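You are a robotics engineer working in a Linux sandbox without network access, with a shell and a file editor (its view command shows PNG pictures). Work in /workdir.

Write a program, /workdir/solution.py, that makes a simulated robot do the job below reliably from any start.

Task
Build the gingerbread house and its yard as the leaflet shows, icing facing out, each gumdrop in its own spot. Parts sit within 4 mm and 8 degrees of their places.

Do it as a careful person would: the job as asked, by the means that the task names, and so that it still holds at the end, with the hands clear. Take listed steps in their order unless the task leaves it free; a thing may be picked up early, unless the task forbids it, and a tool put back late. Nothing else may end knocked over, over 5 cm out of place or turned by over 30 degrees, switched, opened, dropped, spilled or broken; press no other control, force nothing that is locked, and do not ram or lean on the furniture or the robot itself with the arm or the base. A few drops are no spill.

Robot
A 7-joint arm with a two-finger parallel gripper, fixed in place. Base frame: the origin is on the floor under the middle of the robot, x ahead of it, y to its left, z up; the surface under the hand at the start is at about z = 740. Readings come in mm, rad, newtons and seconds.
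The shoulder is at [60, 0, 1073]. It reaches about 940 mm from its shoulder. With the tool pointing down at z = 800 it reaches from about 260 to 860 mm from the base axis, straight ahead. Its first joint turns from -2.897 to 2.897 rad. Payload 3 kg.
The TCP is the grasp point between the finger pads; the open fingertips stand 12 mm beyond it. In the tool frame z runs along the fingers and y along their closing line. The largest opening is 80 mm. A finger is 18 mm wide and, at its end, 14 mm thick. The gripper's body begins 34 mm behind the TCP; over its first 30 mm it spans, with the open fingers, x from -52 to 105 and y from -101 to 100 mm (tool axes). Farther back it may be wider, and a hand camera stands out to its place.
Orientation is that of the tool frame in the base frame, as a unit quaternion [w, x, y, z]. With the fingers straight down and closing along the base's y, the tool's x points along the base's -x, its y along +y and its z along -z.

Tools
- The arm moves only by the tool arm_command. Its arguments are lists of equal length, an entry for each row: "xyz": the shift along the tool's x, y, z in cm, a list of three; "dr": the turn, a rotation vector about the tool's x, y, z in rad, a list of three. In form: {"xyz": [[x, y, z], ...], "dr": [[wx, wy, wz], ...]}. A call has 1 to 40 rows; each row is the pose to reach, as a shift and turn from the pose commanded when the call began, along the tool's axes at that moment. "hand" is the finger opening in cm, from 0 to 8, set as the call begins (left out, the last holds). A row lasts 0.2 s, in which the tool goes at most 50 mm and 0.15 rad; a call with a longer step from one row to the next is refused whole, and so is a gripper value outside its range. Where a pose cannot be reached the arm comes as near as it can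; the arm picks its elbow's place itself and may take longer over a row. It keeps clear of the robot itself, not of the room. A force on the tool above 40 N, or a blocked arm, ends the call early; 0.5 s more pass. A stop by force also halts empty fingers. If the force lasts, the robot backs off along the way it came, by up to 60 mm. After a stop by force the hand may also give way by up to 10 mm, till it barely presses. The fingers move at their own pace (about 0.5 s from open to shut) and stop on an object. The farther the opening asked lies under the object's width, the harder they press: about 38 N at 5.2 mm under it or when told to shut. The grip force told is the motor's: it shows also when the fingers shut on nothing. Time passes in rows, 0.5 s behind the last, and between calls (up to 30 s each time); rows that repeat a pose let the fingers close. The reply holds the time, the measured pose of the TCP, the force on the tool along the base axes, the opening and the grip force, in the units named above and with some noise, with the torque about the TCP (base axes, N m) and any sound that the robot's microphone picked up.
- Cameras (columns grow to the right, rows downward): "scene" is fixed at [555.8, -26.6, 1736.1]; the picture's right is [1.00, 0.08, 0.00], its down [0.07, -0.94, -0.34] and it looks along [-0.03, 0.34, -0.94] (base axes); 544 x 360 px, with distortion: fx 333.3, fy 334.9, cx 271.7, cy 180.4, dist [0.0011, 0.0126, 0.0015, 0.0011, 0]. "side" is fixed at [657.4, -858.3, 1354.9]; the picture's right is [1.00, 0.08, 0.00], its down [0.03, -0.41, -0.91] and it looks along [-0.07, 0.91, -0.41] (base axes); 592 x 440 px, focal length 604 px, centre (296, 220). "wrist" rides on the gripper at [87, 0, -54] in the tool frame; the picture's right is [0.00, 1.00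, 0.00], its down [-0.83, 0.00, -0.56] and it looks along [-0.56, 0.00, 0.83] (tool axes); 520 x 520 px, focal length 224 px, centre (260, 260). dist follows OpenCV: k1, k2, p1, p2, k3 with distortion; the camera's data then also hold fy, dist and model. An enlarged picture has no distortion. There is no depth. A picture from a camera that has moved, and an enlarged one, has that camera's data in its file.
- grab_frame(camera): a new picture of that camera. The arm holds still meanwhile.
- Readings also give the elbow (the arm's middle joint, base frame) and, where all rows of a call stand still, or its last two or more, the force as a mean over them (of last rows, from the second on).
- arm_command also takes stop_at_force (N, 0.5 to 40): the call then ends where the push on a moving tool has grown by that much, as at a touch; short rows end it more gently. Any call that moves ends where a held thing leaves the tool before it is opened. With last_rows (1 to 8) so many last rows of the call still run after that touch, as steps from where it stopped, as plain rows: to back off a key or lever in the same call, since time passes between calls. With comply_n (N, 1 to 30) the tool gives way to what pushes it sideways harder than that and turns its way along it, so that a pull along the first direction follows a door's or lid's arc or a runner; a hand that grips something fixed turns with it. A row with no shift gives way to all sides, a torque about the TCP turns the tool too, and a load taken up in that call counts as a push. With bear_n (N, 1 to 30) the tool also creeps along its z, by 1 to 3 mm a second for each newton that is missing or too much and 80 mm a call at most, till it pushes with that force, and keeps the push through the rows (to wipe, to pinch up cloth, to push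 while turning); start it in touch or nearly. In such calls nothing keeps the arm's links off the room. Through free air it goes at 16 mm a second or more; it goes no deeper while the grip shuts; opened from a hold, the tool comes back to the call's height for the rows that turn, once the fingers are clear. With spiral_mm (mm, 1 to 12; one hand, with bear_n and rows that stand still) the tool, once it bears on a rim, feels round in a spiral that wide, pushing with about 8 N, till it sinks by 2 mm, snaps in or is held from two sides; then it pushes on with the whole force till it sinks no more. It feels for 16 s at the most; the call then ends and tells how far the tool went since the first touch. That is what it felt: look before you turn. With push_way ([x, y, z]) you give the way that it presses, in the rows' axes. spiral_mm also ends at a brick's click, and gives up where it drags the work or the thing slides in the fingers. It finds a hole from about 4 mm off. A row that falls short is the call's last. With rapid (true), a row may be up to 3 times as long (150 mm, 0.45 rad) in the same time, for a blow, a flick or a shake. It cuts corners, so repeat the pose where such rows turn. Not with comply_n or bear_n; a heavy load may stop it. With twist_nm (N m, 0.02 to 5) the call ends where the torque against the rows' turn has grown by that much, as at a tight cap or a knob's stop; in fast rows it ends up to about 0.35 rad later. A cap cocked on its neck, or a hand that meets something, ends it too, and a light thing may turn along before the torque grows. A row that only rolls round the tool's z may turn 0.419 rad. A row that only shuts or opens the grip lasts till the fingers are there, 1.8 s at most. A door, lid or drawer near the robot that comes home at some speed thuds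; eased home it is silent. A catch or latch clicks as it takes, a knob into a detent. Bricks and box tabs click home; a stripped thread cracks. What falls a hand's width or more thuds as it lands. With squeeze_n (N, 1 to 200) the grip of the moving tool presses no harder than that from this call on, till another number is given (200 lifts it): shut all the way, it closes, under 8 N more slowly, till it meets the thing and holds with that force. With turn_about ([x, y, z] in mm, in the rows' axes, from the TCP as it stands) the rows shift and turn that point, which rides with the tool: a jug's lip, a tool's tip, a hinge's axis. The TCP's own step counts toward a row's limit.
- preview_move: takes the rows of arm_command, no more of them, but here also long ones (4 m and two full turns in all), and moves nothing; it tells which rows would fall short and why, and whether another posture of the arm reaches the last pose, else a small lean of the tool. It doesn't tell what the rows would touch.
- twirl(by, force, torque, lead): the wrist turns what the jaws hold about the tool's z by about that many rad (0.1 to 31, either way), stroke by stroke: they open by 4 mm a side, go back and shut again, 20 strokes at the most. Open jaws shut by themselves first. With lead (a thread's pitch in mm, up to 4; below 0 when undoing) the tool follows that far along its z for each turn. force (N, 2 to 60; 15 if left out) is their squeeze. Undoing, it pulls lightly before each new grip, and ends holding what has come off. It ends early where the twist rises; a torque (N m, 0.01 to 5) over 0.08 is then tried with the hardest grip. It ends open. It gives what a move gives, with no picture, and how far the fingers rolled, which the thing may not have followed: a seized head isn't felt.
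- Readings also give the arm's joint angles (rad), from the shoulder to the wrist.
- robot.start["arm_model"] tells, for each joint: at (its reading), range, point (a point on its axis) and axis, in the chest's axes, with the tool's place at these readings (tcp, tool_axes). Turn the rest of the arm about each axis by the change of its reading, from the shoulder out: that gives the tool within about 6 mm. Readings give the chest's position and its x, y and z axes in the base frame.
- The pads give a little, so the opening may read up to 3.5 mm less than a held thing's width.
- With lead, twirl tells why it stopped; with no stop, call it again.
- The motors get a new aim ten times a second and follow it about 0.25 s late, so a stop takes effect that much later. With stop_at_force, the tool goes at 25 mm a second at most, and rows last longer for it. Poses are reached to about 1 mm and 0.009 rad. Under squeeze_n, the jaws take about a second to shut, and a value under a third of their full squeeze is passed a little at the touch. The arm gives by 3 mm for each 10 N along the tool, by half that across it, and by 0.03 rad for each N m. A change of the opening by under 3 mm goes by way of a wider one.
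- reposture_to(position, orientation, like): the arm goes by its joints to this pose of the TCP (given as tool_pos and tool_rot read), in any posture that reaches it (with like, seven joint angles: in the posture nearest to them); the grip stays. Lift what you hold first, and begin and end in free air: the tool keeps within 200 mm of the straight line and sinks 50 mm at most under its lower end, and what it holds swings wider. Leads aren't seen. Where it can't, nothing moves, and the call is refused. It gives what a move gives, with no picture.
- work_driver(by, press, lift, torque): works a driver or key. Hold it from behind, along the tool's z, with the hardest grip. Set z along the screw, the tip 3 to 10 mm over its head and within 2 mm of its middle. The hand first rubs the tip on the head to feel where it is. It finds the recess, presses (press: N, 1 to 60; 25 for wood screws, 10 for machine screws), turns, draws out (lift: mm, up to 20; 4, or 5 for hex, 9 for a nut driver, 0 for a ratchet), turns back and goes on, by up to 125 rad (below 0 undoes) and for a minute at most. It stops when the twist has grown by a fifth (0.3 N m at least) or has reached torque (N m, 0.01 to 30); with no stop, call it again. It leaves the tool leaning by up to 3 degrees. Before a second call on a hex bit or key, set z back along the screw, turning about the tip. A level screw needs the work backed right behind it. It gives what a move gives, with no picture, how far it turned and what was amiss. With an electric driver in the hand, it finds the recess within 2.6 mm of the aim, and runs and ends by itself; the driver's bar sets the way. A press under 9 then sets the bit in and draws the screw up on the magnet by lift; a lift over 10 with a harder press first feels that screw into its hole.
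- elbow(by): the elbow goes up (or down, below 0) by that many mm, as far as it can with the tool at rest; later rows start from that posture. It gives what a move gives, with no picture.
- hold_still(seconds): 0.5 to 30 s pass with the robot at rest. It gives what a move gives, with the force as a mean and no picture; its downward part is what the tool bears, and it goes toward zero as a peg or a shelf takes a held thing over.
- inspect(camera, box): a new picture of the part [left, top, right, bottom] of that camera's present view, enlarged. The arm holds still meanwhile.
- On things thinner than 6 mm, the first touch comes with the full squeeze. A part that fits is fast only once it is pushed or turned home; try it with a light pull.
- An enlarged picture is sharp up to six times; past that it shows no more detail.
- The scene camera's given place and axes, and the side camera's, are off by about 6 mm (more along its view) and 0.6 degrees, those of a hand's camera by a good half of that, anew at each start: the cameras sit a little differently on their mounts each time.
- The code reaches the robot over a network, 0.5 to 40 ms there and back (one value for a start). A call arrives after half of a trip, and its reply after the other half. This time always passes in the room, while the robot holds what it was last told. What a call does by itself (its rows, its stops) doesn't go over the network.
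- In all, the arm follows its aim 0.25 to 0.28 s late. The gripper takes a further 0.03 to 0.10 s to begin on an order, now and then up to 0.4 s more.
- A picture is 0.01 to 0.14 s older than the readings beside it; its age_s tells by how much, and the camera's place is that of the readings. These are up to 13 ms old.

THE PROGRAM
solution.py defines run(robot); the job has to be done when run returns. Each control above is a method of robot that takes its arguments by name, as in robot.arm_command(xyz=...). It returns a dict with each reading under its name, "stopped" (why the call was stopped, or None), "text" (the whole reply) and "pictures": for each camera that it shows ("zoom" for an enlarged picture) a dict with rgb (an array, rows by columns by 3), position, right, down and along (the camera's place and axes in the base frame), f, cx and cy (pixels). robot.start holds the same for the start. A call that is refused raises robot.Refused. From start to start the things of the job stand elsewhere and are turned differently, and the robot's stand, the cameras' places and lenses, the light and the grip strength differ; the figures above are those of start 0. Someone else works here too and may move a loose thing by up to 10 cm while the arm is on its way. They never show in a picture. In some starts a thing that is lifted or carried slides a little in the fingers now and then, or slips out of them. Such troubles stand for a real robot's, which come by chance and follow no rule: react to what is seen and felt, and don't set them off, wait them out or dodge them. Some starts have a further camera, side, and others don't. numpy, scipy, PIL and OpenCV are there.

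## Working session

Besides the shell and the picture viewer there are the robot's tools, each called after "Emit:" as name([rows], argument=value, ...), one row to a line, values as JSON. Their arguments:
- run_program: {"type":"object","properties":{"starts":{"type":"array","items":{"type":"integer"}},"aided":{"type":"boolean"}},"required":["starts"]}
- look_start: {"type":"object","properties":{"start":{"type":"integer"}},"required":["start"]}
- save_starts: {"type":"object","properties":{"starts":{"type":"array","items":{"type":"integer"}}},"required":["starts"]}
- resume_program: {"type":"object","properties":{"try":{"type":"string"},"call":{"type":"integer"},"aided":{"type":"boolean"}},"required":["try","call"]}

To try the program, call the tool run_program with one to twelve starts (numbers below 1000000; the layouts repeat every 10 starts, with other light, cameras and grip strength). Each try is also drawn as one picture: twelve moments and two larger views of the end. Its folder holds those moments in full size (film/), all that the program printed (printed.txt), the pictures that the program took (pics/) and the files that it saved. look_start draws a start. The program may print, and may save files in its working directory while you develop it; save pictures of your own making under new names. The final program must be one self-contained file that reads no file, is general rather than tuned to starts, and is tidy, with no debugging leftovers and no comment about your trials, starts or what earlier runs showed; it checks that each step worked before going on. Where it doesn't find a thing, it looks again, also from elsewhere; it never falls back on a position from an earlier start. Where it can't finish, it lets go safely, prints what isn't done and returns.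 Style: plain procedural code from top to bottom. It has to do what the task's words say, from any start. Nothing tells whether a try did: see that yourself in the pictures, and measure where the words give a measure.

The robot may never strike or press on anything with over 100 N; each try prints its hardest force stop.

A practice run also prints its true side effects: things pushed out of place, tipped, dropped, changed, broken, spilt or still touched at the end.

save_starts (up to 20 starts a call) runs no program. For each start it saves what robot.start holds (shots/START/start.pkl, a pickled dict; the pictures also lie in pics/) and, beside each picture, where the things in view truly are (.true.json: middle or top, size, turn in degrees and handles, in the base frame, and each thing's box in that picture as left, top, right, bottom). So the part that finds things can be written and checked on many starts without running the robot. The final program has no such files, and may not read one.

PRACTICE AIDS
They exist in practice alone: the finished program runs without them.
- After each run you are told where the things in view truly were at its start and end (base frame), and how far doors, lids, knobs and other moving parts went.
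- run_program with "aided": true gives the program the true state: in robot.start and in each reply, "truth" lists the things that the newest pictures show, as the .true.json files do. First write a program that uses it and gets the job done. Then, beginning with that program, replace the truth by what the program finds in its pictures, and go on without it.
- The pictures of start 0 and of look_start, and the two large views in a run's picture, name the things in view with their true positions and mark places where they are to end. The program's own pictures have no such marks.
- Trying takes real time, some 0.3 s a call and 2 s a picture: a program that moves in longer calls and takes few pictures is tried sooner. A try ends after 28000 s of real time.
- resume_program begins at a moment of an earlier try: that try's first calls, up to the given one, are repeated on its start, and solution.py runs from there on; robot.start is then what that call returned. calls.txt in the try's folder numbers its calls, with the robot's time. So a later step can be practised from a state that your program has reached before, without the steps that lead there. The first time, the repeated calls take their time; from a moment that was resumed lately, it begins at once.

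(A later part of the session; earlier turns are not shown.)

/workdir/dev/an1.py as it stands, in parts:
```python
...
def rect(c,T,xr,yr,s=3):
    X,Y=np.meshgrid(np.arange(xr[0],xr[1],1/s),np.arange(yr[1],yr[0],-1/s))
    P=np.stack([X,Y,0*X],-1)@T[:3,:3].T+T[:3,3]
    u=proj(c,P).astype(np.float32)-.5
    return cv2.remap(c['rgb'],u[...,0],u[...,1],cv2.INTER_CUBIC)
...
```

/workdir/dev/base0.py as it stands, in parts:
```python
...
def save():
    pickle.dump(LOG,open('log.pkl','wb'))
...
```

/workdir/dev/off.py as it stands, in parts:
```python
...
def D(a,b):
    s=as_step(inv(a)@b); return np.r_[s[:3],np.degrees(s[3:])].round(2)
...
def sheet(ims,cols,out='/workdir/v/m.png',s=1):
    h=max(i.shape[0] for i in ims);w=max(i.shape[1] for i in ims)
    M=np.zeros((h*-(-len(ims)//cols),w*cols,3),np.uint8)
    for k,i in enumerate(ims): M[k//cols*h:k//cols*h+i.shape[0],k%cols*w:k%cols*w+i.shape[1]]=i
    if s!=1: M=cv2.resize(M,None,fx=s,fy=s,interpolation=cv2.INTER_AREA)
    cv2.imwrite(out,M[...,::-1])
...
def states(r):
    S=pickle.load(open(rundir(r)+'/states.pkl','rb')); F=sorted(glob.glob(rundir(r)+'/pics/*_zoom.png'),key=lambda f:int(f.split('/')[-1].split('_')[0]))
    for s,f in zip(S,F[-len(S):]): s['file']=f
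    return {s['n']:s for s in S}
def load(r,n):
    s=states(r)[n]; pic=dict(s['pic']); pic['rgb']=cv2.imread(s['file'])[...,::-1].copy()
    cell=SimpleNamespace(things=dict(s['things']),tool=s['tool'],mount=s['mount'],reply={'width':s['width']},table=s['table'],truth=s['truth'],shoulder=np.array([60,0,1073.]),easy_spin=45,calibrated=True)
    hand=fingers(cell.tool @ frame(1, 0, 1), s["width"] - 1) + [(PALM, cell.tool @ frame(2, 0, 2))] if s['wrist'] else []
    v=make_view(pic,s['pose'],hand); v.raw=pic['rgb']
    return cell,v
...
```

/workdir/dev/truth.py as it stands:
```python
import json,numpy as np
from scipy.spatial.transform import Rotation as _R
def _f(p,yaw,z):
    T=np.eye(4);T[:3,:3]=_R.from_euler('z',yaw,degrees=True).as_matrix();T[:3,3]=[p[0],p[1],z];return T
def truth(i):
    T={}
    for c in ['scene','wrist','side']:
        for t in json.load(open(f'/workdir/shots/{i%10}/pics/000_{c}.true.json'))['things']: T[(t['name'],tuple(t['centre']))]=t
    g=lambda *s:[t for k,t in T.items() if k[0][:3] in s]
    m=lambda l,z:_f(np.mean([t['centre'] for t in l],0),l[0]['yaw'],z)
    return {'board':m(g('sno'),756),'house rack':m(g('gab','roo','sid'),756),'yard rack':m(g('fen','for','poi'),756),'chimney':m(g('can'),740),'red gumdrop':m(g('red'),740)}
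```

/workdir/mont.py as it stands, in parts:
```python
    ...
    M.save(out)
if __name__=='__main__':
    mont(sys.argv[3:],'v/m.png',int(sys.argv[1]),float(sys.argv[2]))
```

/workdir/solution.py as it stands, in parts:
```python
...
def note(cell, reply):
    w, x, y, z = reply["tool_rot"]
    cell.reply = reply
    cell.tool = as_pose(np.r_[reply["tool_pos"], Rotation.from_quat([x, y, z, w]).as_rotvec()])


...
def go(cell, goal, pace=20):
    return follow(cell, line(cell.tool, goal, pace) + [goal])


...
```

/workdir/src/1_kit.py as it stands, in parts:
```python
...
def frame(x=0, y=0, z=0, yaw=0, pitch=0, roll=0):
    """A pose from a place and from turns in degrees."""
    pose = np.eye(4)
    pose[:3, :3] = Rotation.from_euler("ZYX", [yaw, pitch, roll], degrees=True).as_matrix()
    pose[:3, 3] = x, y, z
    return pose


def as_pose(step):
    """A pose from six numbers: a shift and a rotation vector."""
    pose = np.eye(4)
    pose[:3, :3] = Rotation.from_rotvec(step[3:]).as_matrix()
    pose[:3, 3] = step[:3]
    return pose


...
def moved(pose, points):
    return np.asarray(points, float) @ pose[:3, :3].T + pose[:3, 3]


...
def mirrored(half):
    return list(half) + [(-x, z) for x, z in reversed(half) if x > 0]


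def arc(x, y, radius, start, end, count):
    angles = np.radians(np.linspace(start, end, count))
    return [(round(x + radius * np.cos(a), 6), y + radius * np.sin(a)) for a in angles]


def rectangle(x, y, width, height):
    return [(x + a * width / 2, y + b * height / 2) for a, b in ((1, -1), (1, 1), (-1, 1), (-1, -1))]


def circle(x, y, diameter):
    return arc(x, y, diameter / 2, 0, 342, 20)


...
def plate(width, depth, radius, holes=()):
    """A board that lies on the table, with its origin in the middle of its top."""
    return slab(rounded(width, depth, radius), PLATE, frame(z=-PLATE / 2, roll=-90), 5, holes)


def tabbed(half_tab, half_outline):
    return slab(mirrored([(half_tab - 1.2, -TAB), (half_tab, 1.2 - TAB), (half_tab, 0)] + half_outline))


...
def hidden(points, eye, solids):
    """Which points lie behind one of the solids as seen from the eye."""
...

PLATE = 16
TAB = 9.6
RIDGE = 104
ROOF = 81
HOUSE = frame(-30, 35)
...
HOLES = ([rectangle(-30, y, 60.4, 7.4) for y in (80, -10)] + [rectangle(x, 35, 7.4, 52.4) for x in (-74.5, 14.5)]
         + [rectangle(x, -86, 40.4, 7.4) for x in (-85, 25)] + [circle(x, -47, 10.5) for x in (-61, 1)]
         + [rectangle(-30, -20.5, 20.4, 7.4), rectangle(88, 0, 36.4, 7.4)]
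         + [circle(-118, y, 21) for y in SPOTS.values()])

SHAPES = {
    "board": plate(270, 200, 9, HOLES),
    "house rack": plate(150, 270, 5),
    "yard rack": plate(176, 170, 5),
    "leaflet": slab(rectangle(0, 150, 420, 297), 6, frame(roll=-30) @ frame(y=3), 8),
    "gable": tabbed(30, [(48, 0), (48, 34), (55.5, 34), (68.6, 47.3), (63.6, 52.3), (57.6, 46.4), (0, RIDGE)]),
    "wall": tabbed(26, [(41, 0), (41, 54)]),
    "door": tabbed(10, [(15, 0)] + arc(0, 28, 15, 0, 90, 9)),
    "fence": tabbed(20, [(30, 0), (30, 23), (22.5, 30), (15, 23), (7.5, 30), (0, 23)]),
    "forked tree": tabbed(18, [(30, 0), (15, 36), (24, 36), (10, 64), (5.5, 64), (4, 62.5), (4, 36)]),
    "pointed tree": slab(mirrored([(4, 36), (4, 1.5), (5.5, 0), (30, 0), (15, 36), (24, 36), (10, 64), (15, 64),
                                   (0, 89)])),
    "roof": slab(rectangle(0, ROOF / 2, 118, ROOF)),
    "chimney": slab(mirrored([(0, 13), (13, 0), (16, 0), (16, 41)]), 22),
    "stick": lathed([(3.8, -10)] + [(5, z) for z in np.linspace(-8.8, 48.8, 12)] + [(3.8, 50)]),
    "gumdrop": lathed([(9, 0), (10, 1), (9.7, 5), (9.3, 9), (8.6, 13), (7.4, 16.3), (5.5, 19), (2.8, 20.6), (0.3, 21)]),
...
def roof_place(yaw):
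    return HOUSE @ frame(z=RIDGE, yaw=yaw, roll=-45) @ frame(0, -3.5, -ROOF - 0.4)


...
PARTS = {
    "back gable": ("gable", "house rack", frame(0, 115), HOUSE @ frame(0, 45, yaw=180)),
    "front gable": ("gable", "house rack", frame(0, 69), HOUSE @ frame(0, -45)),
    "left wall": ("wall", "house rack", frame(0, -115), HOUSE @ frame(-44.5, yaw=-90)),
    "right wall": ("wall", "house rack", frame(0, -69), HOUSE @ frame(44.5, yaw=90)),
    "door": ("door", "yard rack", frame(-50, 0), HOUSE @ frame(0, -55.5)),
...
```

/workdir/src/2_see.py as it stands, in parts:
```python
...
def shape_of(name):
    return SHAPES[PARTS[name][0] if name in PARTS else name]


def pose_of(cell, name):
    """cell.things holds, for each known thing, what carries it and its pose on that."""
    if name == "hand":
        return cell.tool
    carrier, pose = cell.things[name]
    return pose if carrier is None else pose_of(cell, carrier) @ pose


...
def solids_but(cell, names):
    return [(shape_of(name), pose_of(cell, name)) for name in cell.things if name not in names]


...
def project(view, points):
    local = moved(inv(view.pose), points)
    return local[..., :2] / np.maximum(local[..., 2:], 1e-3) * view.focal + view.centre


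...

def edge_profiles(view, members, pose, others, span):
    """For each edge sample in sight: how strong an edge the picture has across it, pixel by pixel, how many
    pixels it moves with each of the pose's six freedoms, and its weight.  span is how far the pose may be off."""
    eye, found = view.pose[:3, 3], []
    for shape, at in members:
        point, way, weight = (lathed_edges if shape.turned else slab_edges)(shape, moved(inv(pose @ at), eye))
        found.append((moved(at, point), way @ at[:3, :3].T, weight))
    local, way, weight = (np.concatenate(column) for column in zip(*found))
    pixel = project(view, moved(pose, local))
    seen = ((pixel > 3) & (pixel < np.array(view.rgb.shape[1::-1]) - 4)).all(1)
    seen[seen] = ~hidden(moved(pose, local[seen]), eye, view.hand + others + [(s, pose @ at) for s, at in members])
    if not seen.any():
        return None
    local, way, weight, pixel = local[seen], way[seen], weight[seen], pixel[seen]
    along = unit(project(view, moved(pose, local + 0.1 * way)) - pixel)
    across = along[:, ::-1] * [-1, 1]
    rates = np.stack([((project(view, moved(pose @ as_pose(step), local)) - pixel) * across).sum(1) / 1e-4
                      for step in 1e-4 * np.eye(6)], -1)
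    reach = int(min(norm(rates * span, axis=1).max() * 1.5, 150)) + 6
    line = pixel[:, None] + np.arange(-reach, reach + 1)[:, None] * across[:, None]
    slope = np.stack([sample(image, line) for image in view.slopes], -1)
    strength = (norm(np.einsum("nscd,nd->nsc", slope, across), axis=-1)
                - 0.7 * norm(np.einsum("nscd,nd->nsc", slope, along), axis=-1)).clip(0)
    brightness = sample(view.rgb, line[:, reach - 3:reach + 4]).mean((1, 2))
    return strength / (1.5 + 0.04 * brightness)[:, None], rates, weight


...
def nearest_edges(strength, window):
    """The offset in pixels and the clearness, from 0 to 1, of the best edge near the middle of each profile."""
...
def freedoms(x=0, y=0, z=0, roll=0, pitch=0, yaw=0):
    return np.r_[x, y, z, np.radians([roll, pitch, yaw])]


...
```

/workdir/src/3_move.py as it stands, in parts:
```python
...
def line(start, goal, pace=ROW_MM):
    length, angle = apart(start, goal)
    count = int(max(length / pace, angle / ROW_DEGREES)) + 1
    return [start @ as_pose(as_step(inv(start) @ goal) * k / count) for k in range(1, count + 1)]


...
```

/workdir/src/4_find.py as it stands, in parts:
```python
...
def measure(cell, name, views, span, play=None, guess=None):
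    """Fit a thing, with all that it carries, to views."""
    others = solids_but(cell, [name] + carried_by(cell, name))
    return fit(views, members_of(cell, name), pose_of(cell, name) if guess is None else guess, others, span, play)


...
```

View /workdir/v/m.png

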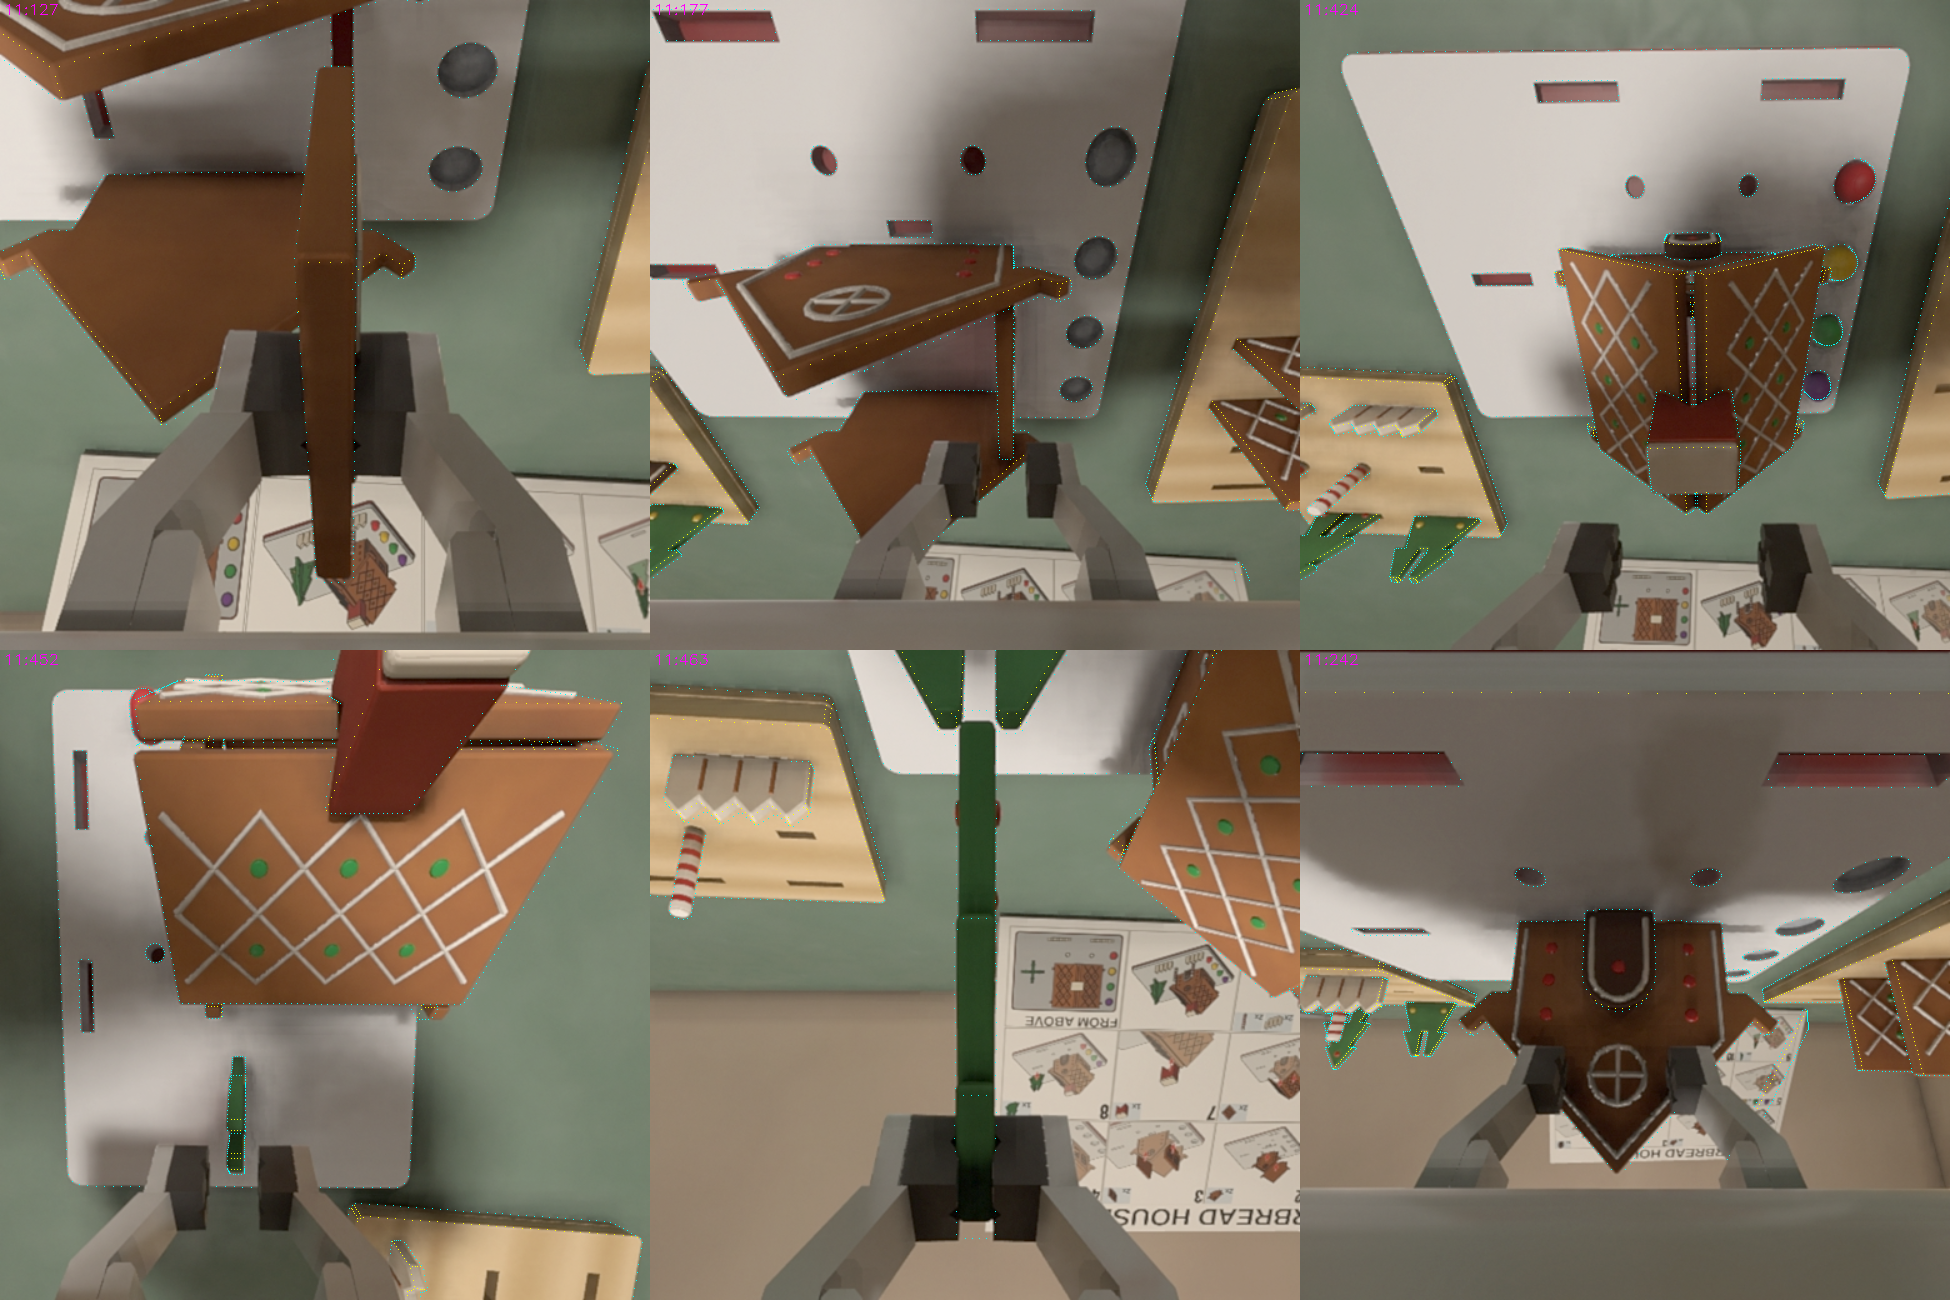

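```bash
cd /workdir && cat > dev/rect.py <<'E'
exec(open('/workdir/dev/off.py').read())
def rectify(v,T,xr,zr,s=7,y=-3.4,shape=None):
    X,Z=np.meshgrid(np.arange(xr[0],xr[1],1/s),np.arange(zr[1],zr[0],-1/s))
    eye=moved(inv(T),v.pose[:3,3]); y=abs(y)*np.sign(eye[1])
    u=project(v,moved(T,np.stack([X,0*X+y,Z],-1))).astype(np.float32)
    im=cv2.remap((255*(v.raw/255)**.6).astype(np.uint8),u,None,cv2.INTER_CUBIC)
    if shape is not None:
        for p in shape.points: cv2.circle(im,(int(round((p[0]-xr[0])*s)),int(round((zr[1]-p[2])*s))),1,(255,0,255),-1)
    return im
def best(runs,name,k=2,carrier=None):
    out=[]
    for r in runs:
      for n,s in states(r).items():
        if not s['wrist'] or name not in s['things'] or n<50: continue
        c,v=load(r,n); T=pose_of(c,name); sh=shape_of(name); P=moved(T,sh.points); u=project(v,P)
        vis=((u>0)&(u<520)).all(1)&~hidden(P,v.pose[:3,3],v.hand+solids_but(c,[name]))
        e=moved(inv(T),v.pose[:3,3])-sh.points.mean(0)
        out.append((vis.mean()**3*abs(e[1])/norm(e)**2*v.focal,r,n))
    return [x[1:] for x in sorted(out)[::-1][:k]]
E
rm -f v/m.png; python3 - <<'E'
exec(open('/workdir/dev/rect.py').read())
ims=[]
for nm,k in (('pointed tree',2),('forked tree',2),('door',1),('left fence',1),('chimney',2)):
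    for r,n in best([11],nm,k):
        c,v=load(r,n); T,sh=measure(c,nm,[v],freedoms(2,0,2)); print(nm,n,D(pose_of(c,nm),T),sh)
        ims.append(rectify(v,T,(-35,35),(-5,93),6,11 if nm=='chimney' else 3.4,shape_of(nm)))
sheet(ims,4)
E
```

```text
pointed tree 220 [-0.12  0.   -1.67  0.    0.   -0.  ] 0.67
pointed tree 394 [ 0.1   0.   -0.05  0.    0.   -0.  ] 0.7276785714285713
forked tree 220 [ 0.18 -0.   -1.25  0.    0.   -0.  ] 0.7289562289562289
forked tree 464 [-0.02 -0.   -1.5  -0.    0.    0.  ] 0.6560232220609578
door 229 [ 0.03 -0.   -0.52 -0.    0.   -0.  ] 0.7111111111111111
left fence 220 [ 0.42 -0.   -1.1   0.    0.   -0.  ] 0.6588397790055249
chimney 415 [ 0.3   0.   -0.91 -0.   -0.   -0.  ] 0.5863586358635864
chimney 409 [ 0.25  0.   -0.86  0.    0.    0.  ] 0.7285861713106294
```

View /workdir/v/m.png

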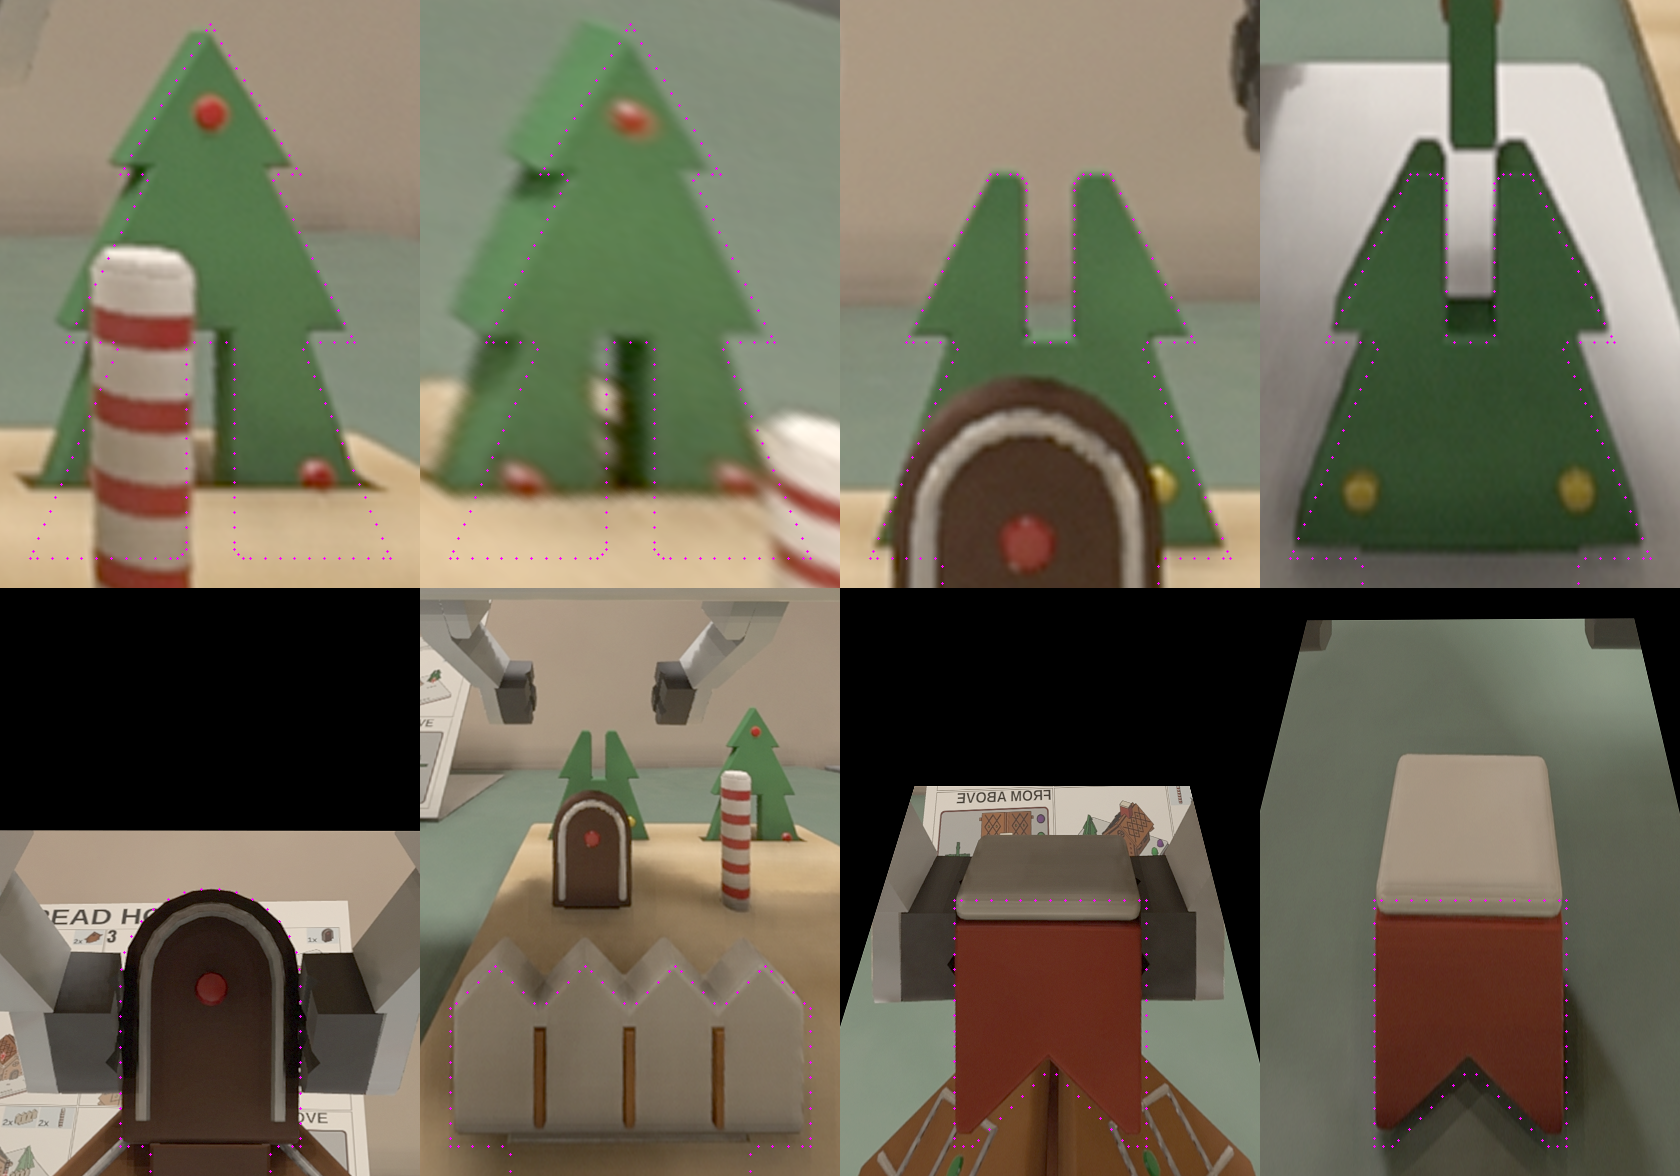

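```bash
cd /workdir && cat > dev/ba.py <<'E'
exec(open('/workdir/dev/off.py').read())
import inspect as _i, scipy.sparse as sp, scipy.sparse.linalg as spl
src=open('/workdir/src/2_see.py').read()
a=src.index('def edge_profiles');b=src.index('\n\n\n',a)
exec(src[a:b].replace('def edge_profiles','def ep')+', local')
# recover outlines
OUT={}
_slab=slab
def slab(outline,thickness=7,*a,**k):
    s=_slab(outline,thickness,*a,**k); s.args=[np.array(outline,float),thickness,a,k]; return s
k=open('/workdir/src/1_kit.py').read(); exec(k[k.index('PLATE = 16'):])
def adj(T):
    R=T[:3,:3];p=T[:3,3];K=np.cross(np.eye(3),p)
    return np.block([[R,K@R],[0*R,R]])
def ba(runs,iters=4,fixed=()):
    data=[(r,n,*load(r,n)) for r in runs for n,s in states(r).items() if s['wrist'] and n>4]
    X={}
    last={r:max(states(r)) for r in runs}
    for it in range(iters):
        cols={};N=[0];rows=[];prior=[]
        def col(key,sig):
            if key not in cols:
                cols[key]=N[0];N[0]+=len(sig);X.setdefault(key,np.zeros(len(sig)));prior.append((np.array(sig,float),X[key]))
            return cols[key]
        stats={}
        for r,n,c,v in data:
            mount=states(r)[last[r]]['mount']; calib=not np.allclose(mount,c.mount)
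            cm=col(('mount',r),freedoms(1,1,1,.3,.3,.3)); v.pose=c.tool@mount@as_pose(X[('mount',r)])
            cv=col(('view',r,n),freedoms(.1,.1,.1,.04,.04,.04)); v.pose=v.pose@as_pose(X[('view',r,n)])
            for nm,(car,at) in c.things.items():
                if nm=='leaflet': continue
                root=car or nm; kind=PARTS[nm][0] if nm in PARTS else nm; sh=SHAPES[kind]; blocks=[]
                if root=='hand': G=c.tool
                else:
                    nxt=[m for m in states(r) if m>n and (not calib or np.allclose(states(r)[m]['mount'],mount))]
                    t=states(r)[min(nxt)]['things'].get(root) if nxt else None
                    G=t[1] if t is not None and t[0] is None else pose_of(c,root)
                    G=frame(G[0,3],G[1,3],740+16*(root not in PARTS),np.degrees(np.arctan2(G[1,0],G[0,0])))
                    gk=('g',r,0 if calib else n,root); cg=col(gk,freedoms(1,1,.001,.001,.001,1)); cl=col(('level',r),[1]); G=G@as_pose(X[gk])@frame(z=X[('level',r)][0])
                T=G
                if car:
                    ok=('own',r,nm,car); co=col(ok,freedoms(1,1,1,1,1,1) if car=='hand' or kind in('roof','chimney','gumdrop') else freedoms(.3,.3,.02,.3,.02,.3)); T=G@at@as_pose(X[ok])
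                p=ep(v,[(sh,np.eye(4))],T,solids_but(c,[nm]),freedoms(1,1,1))
                if p is None: continue
                st,rt,w,loc=p[0],p[1],p[2],p[-1]; px=np.median(norm(rt[:,:3],axis=1))
                if px<.8: continue
                off,cl_=nearest_edges(st,max(1,px*(1 if it<2 else .6)))
                tr=w*cl_**2/(1+(off/max(.7,px*(1 if it<1 else .5 if it<3 else .25)))**2)/max(.5,.15*px)**2*.3
                stats.setdefault(kind,[]).append(np.c_[off/px,w*(cl_>.4)])
                if car: blocks.append((co,rt))
                if root!='hand': J=rt@adj(inv(T)@G); blocks+=[(cg,J),(cl,J[:,2:3])]
                J=-rt@adj(inv(T)@v.pose); blocks+=[(cm,J),(cv,J)]
                if not sh.turned and kind not in fixed:
                    O=sh.args[0]; q=moved(inv(sh.at),loc); rq=rt[:,:3]@sh.at[:3,:3]
                    E=np.roll(O,-1,0)-O; tt=(((q[:,None,::2]-O)*E).sum(2)/(E*E).sum(1)).clip(0,1); d=norm(q[:,None,::2]-O-tt[...,None]*E,axis=2)
                    kk=d.argmin(1);i=np.arange(len(q));tt=tt[i,kk];on=d[i,kk]<1.5
                    keys=[(round(abs(x),3),round(z,3)) for x,z in O]; U=list(dict.fromkeys(keys)); idx=np.array([U.index(x) for x in keys])
                    J=np.zeros((len(q),2*len(U)+2))
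                    for vk,wt in ((kk,1-tt),((kk+1)%len(O),tt)):
                        J[i,2*idx[vk]]+=on*wt*rq[:,0]*np.sign(O[vk,0].round(3)); J[i,2*idx[vk]+1]+=on*wt*rq[:,2]
                    if kind in [p_[0] for p_ in PARTS.values()]: J[:,-2]=rq[:,1]*q[:,1]/sh.args[1]
                    else:
                        j=norm(loc[:,None]-sh.points,axis=2).argmin(1); J[:,-1]=~on*(rt[:,:3]*np.cross(sh.edges[j,1],[0,0,1])).sum(1)
                    blocks.append((col(('shape',kind),np.ones(J.shape[1])*.7),J)); sh.idx=idx
                rows.append((blocks,off,np.sqrt(tr)))
        A=np.zeros((N[0],N[0]));B=np.zeros(N[0])
        for blocks,off,w in rows:
            ci=np.concatenate([c0+np.arange(J.shape[1]) for c0,J in blocks]); J=np.hstack([J for _,J in blocks])*w[:,None]
            A[np.ix_(ci,ci)]+=J.T@J;B[ci]+=J.T@(off*w)
        sg=np.concatenate([p[0] for p in prior]);x0=np.concatenate([p[1] for p in prior])
        dx=np.linalg.solve(A+np.diag(1/sg**2),B-x0/sg**2)
        for key,c0 in cols.items():
            d=dx[c0:c0+len(X[key])]; X[key]=X[key]+d
            if key[0]=='shape':
                sh=SHAPES[key[1]];O,th,a,k=sh.args; V=d[:-2].reshape(-1,2)[sh.idx]; V[:,0]*=np.sign(O[:,0].round(3))
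                if key[1]=='board':
                    H=[np.array(h)+d[-1]*(np.sign if len(h)==4 else unit)(np.array(h)-np.mean(h,0)) for h in a[2]]; a=(a[0],a[1],H)
                SHAPES[key[1]]=slab(O+V,th+d[-2],*a,**k)
        print(it,{k:round(float(np.median(abs(np.vstack(s)[:,0][np.vstack(s)[:,1]>.5]))),2) for k,s in stats.items()})
    for key,x in X.items():
        if key[0] in('mount','level'): print(key,np.r_[x[:3],np.degrees(x[3:])])
        if key[0]=='shape':
            O,th=SHAPES[key[1]].args[:2]; print(key[1],'th',round(th,2),'holes',round(x[-1],2),[tuple(p) for p in O[O[:,0]>-1e-3].round(1).tolist()])
    return X
if __name__=='__main__':
    X=ba([int(a) for a in sys.argv[1:]],5)
    for key,x in X.items():
        if key[0]=='own' and key[3]!='hand': print(key[1:],np.r_[x[:3],np.degrees(x[3:])].round(1))
E
time python3 dev/ba.py 11
```

```text
0 {'board': 0.22, 'gable': 0.36, 'wall': 0.27, 'roof': 0.31, 'house rack': 0.36, 'door': 0.33, 'forked tree': 0.33, 'pointed tree': 0.41, 'stick': 0.31, 'fence': 0.5, 'yard rack': 0.32, 'gumdrop': 0.37, 'chimney': 0.39}
1 {'board': 0.11, 'gable': 0.17, 'wall': 0.12, 'roof': 0.14, 'house rack': 0.13, 'door': 0.16, 'forked tree': 0.13, 'pointed tree': 0.22, 'stick': 0.21, 'fence': 0.16, 'yard rack': 0.11, 'gumdrop': 0.16, 'chimney': 0.16}
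2 {'board': 0.1, 'gable': 0.14, 'wall': 0.11, 'roof': 0.12, 'house rack': 0.12, 'door': 0.15, 'forked tree': 0.11, 'pointed tree': 0.17, 'stick': 0.21, 'fence': 0.16, 'yard rack': 0.1, 'gumdrop': 0.15, 'chimney': 0.11}
3 {'board': 0.1, 'gable': 0.14, 'wall': 0.11, 'roof': 0.12, 'house rack': 0.11, 'door': 0.14, 'forked tree': 0.11, 'pointed tree': 0.16, 'stick': 0.22, 'fence': 0.16, 'yard rack': 0.1, 'gumdrop': 0.15, 'chimney': 0.09}
4 {'board': 0.1, 'gable': 0.13, 'wall': 0.11, 'roof': 0.11, 'house rack': 0.11, 'door': 0.13, 'forked tree': 0.11, 'pointed tree': 0.15, 'stick': 0.21, 'fence': 0.16, 'yard rack': 0.1, 'gumdrop': 0.14, 'chimney': 0.09}
('mount', 11) [-0.12  0.27 -0.06  0.08  0.02 -0.16]
('level', 11) [-0.12]
board th 16.0 holes -0.03 [(126.4, -100.3), (131.0, -99.6), (134.6, -95.9), (135.4, -91.3), (135.4, 91.5), (134.7, 95.4), (131.1, 99.8), (126.1, 100.3)]
gable th 6.77 holes 0.0 [(28.8, -9.6), (30.0, -8.4), (30.0, 0.1), (47.8, 0.4), (47.6, 34.5), (55.8, 34.4), (68.3, 46.7), (63.8, 51.3), (58.2, 45.3), (0.0, 103.7)]
wall th 6.81 holes 0.0 [(24.8, -9.7), (26.0, -8.4), (26.0, 0.3), (40.7, 0.3), (40.9, 53.5)]
roof th 6.62 holes 0.0 [(58.7, -0.0), (58.8, 80.5)]
house rack th 16.0 holes 0.0 [(70.1, -135.2), (72.8, -134.8), (74.5, -133.3), (75.0, -130.1), (75.0, 130.1), (74.7, 132.8), (72.9, 135.0), (70.1, 135.6)]
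door th 6.81 holes 0.0 [(8.6, -9.3), (9.7, -8.2), (10.0, 0.3), (14.8, 0.4), (14.7, 27.9), (14.2, 30.9), (13.6, 33.5), (12.1, 36.1), (10.5, 38.3), (8.0, 40.0), (5.6, 41.5), (2.8, 42.1), (0.0, 42.7)]
forked tree th 6.72 holes 0.0 [(16.8, -9.6), (18.0, -8.4), (18.1, 0.3), (29.7, -0.0), (16.1, 36.7), (23.8, 35.5), (9.9, 63.2), (5.0, 63.2), (4.2, 61.7), (4.2, 35.1)]
pointed tree th 6.71 holes 0.0 [(4.8, 36.7), (4.1, 1.5), (5.5, 0.0), (29.1, 1.0), (16.1, 37.0), (23.8, 35.9), (9.4, 64.1), (14.8, 63.5), (0.0, 87.6)]
fence th 6.57 holes 0.0 [(18.8, -9.6), (20.0, -8.4), (20.0, -0.1), (29.9, 0.0), (29.9, 21.8), (22.5, 30.0), (15.0, 20.7), (7.6, 30.0), (0.0, 21.1)]
yard rack th 16.0 holes 0.0 [(83.1, -85.2), (86.4, -84.5), (87.7, -82.8), (88.3, -80.2), (88.3, 80.0), (87.8, 82.7), (86.0, 85.2), (83.0, 85.4)]
chimney th 21.64 holes 0.0 [(0.0, 13.5), (13.1, 0.3), (15.9, -0.1), (15.8, 40.6)]
(11, 'back gable', 'house rack') [ 0.1  0.  -0.  -0.  -0.  -0. ]
(11, 'front gable', 'house rack') [ 0.1 -0.1 -0.  -0.1 -0.   0. ]
(11, 'left wall', 'house rack') [ 0.1  0.  -0.   0.1  0.  -0. ]
(11, 'right wall', 'house rack') [ 0.1  0.  -0.   0.1 -0.  -0. ]
(11, 'left roof', 'house rack') [ 0.  -0.1  0.  -0.1  0.  -0.1]
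(11, 'right roof', 'house rack') [ 0.2 -0.   0.1 -0.  -0.1 -0. ]
(11, 'door', 'yard rack') [-0.  -0.2  0.   0.1 -0.   0.1]
(11, 'forked tree', 'yard rack') [-0.   0.1 -0.  -0.   0.   0. ]
(11, 'pointed tree', 'yard rack') [ 0.1 -0.1  0.  -0.2  0.  -0.1]
(11, 'left stick', 'yard rack') [ 0.   0.  -0.  -0.2 -0.   0. ]
(11, 'right stick', 'yard rack') [ 0.1 -0.  -0.  -0.1  0.   0. ]
(11, 'left fence', 'yard rack') [-0.   0.1 -0.   0.3  0.   0.1]
(11, 'right fence', 'yard rack') [ 0.  -0.  -0.   0.3  0.   0.1]
(11, 'back gable', 'board') [ 0.4 -0.4  0.  -0.2  0.  -0.2]
(11, 'front gable', 'board') [-0.2 -0.   0.   0.   0.   0. ]
(11, 'left wall', 'board') [ 0.2 -0.4  0.  -0.2  0.  -0.1]
(11, 'right wall', 'board') [ 0.6  0.  -0.  -0.4  0.   0.1]
(11, 'door', 'board') [-0.2 -0.  -0.   0.1  0.  -0.2]
(11, 'purple gumdrop', 'board') [-0.1  0.4  0.5 -0.6 -0.5  0.1]
(11, 'green gumdrop', 'board') [ 0.5  0.2  0.7 -1.1 -0.1  0.1]
(11, 'yellow gumdrop', 'board') [ 0.7 -0.7  0.6  0.3 -0.3 -0. ]
(11, 'red gumdrop', 'board') [-0.2  0.   0.3 -0.9  0.2  0. ]
(11, 'left roof', 'board') [ 0.  -0.3 -0.2  0.1  0.3  0.1]
(11, 'right roof', 'board') [-0.4 -0.  -0.   0.  -0.4  0.1]
(11, 'chimney', 'board') [-0.   0.9  0.2  0.2  0.2 -0.2]
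(11, 'forked tree', 'board') [-0.2 -0.2  0.   0.   0.   0.1]
real	0m19.815s
user	0m19.185s
sys	0m1.382s
```

```bash
cd /workdir && python3 - <<'E'
s=open('src/1_kit.py').read()
a=s.index('SHAPES = {');b=s.index('    "stick": lathed')
s=s[:a]+'''SHAPES = {
    "board": plate(270.8, 200.6, 9, HOLES),
    "house rack": plate(150.2, 270.6, 5),
    "yard rack": plate(176.6, 170.6, 5),
    "leaflet": slab(rectangle(0, 150, 420, 297), 6, frame(roll=-30) @ frame(y=3), 8),
    "gable": tabbed(30, [(47.7, 0), (47.7, 34.5), (55.8, 34.5), (68.3, 46.8), (63.8, 51.3), (58.1, 45.6), (0, 103.7)]),
    "wall": tabbed(26, [(40.8, 0), (40.8, 53.6)]),
    "door": tabbed(10, [(14.7, 0)] + arc(0, 27.8, 14.7, 0, 90, 9)),
    "fence": tabbed(20, [(29.8, 0), (29.8, 21.6), (22.5, 30), (15, 21), (7.5, 30), (0, 21)]),
    "forked tree": tabbed(18, BRANCHES + [(5.2, 63.5), (4.1, 62), (4.1, 35.4)]),
    "pointed tree": slab(mirrored([(4.1, 36.3), (4.1, 1.5), (5.2, 0)] + BRANCHES + [(14.8, 63.5), (0, 87.7)])),
    "roof": slab(rectangle(0, ROOF / 2, 117.5, ROOF)),
    "chimney": slab(mirrored([(0, 13.5), (13.2, 0), (15.8, 0), (15.8, 40.6)]), 21.7),
'''+s[b:]
s=s.replace("SHAPES = {","BRANCHES = [(29.7, 0), (16.3, 35.9), (23.8, 35.9), (9.7, 63.5)]\n\nSHAPES = {",1)
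s=s.replace("thickness=7,","thickness=6.75,").replace("ROOF = 81","ROOF = 80.5").replace("-ROOF - 0.4","-ROOF - 1")
open('src/1_kit.py','w').write(s)
E
cat > dev/x1.py <<'E'
def run(robot):
    start, arm = robot.start, robot.start["arm_model"]
    cell = SimpleNamespace(robot=robot, things={}, table=740, shoulder=np.array([60,0,1073.]), easy_spin=45)
    note(cell,start); rng=np.random.default_rng(1); out=[]
    T=frame(560,300,940,yaw=20,pitch=180); go(cell,T,40); go(cell,T)
    aim=np.zeros(3); R=cell.tool[:3,:3].copy()
    def rows(L,**k):
        nonlocal aim
        r=robot.arm_command(xyz=[((p-aim)@R/10).tolist() for p in L],dr=[[0,0,0]]*len(L),**k); aim=L[-1]; return r
    for mode in range(5):
        for i in range(40):
            p=np.r_[rng.uniform(-1.5,1.5,2),0]
            if mode==0: r=rows([p,p],stop_at_force=5)
            if mode==1: r=rows([p,p])
            if mode==2: r=rows([p+[3,3,3],p,p])
            if mode==3: r=rows([p+[0,0,4],p,p])
            if mode==4: r=rows([p+[3,3,3],p+[3,3,3],p+[3,3,3],p,p,p])
            out.append([mode,*p,*(r['tool_pos']-T[:3,3]),*r['tool_rot'],*r['joint angles']])
    np.save('x.npy',out)
E
cat src/*.py dev/x1.py > solution.py
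```

```text
(no output)
```

Emit:
run_program(starts=[0], aided=true)

```text
start 0: the program ran to its end; ended at 237 s after 202 calls; force stops 0; side effects: none; picture: runs/012_start0/film.png
truly, at the start (base frame, mm): snow board middle [526.0, 258.0, 748.0], turned -45.0 degrees; side wall cookie middle [306.0, 403.0, 778.0], turned -42.0 degrees; gable cookie middle [429.0, 540.0, 803.0], turned -42.0 degrees; roof cookie middle [367.0, 471.0, 786.0], turned -42.0 degrees; fence cookie middle [731.0, 181.0, 766.0], turned -50.0 degrees; peppermint stick middle [809.0, 181.0, 776.0], turned -50.0 degrees; side wall cookie middle [337.0, 437.0, 778.0], turned -42.0 degrees; gable cookie middle [460.0, 574.0, 803.0], turned -42.0 degrees; roof cookie middle [398.0, 506.0, 786.0], turned -42.0 degrees; fence cookie middle [788.0, 112.0, 766.0], turned -50.0 degrees; peppermint stick middle [841.0, 143.0, 776.0], turned -50.0 degrees; door cookie middle [774.0, 224.0, 773.0], turned -50.0 degrees; forked tree cookie middle [823.0, 258.0, 783.0], turned -50.0 degrees; pointed tree cookie middle [881.0, 189.0, 790.0], turned -50.0 degrees; candy chimney middle [651.0, -42.0, 760.0], turned 79.0 degrees; red gumdrop middle [550.0, 46.0, 751.0], turned 13.0 degrees
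truly, at the end (base frame, mm): snow board middle [526.0, 258.0, 748.0], turned -45.0 degrees; side wall cookie middle [306.0, 403.0, 778.0], turned -42.0 degrees; gable cookie middle [429.0, 540.0, 803.0], turned -42.0 degrees; roof cookie middle [367.0, 471.0, 786.0], turned -42.0 degrees; fence cookie middle [731.0, 181.0, 766.0], turned -50.0 degrees; peppermint stick middle [809.0, 181.0, 776.0], turned -50.0 degrees; side wall cookie middle [337.0, 437.0, 778.0], turned -42.0 degrees; gable cookie middle [460.0, 574.0, 803.0], turned -42.0 degrees; roof cookie middle [398.0, 506.0, 786.0], turned -42.0 degrees; fence cookie middle [788.0, 112.0, 766.0], turned -50.0 degrees; peppermint stick middle [841.0, 143.0, 776.0], turned -50.0 degrees; door cookie middle [774.0, 224.0, 773.0], turned -50.0 degrees; forked tree cookie middle [823.0, 258.0, 783.0], turned -50.0 degrees; pointed tree cookie middle [881.0, 189.0, 790.0], turned -50.0 degrees; candy chimney middle [651.0, -42.0, 760.0], turned 79.0 degrees; red gumdrop middle [550.0, 46.0, 751.0], turned 13.0 degrees
```

```bash
cd /workdir && rm -f v/m.png; python3 - <<'E'
exec(open('dev/off.py').read())
X=np.load(sorted(glob.glob('runs/*/x.npy'))[-1]); ims=[]
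for m in range(5):
    x=X[X[:,0]==m]; e=x[:,4:7]-x[:,1:4]; print(m,e.mean(0),e.std(0),len(np.unique(x[:,7:11],axis=0)))
    im=np.full((380,380,3),255,np.uint8); f=lambda p:tuple((190+p*[70,-70]).astype(int).tolist())
    for r in x: q=r[4:6]-(X[:,4:6]-X[:,1:3]).mean(0); cv2.line(im,f(r[1:3]),f(q),(180,180,180)); cv2.circle(im,f(q),3,(255,0,0),-1)
    im[:,0]=0;ims.append(im)
sheet(ims,5)
print(X[:14,1:7])
E
```

```text
0 [ 0.47 -0.64 -0.31] [0.38 0.36 0.35] 3
1 [ 0.87 -0.58 -0.22] [0.3  0.31 0.18] 3
2 [ 0.96 -0.44 -0.24] [0.34 0.33 0.34] 2
3 [ 0.76 -0.55 -0.26] [0.31 0.4  0.31] 2
4 [ 0.59 -0.1  -0.28] [0.33 0.27 0.28] 2
[[ 0.04  1.35  0.    0.2   0.3  -0.2 ]
 [-1.07  1.35  0.   -0.9   0.4  -0.2 ]
 [-0.56 -0.23  0.    0.5  -0.4   0.1 ]
 [ 0.98 -0.27  0.    1.3  -0.5   0.1 ]
 [ 0.15 -1.42  0.   -0.2  -2.   -0.1 ]
 [ 0.76  0.11  0.    1.   -0.8  -0.2 ]
 [-0.51  0.87  0.   -0.3   0.1  -0.1 ]
 [-0.59 -0.14  0.   -0.2  -1.1  -0.1 ]
 [-1.1  -0.29  0.   -1.3  -1.1  -0.1 ]
 [-0.89 -0.71  0.   -1.2  -1.1  -0.2 ]
 [ 0.75 -0.66  0.    1.3  -0.9   0.  ]
 [-0.04  1.44  0.    0.2   1.1   0.  ]
 [ 1.38  0.67  0.    1.3   0.2   0.2 ]
 [ 0.12 -0.67  0.    1.1  -0.8  -0.3 ]]
```

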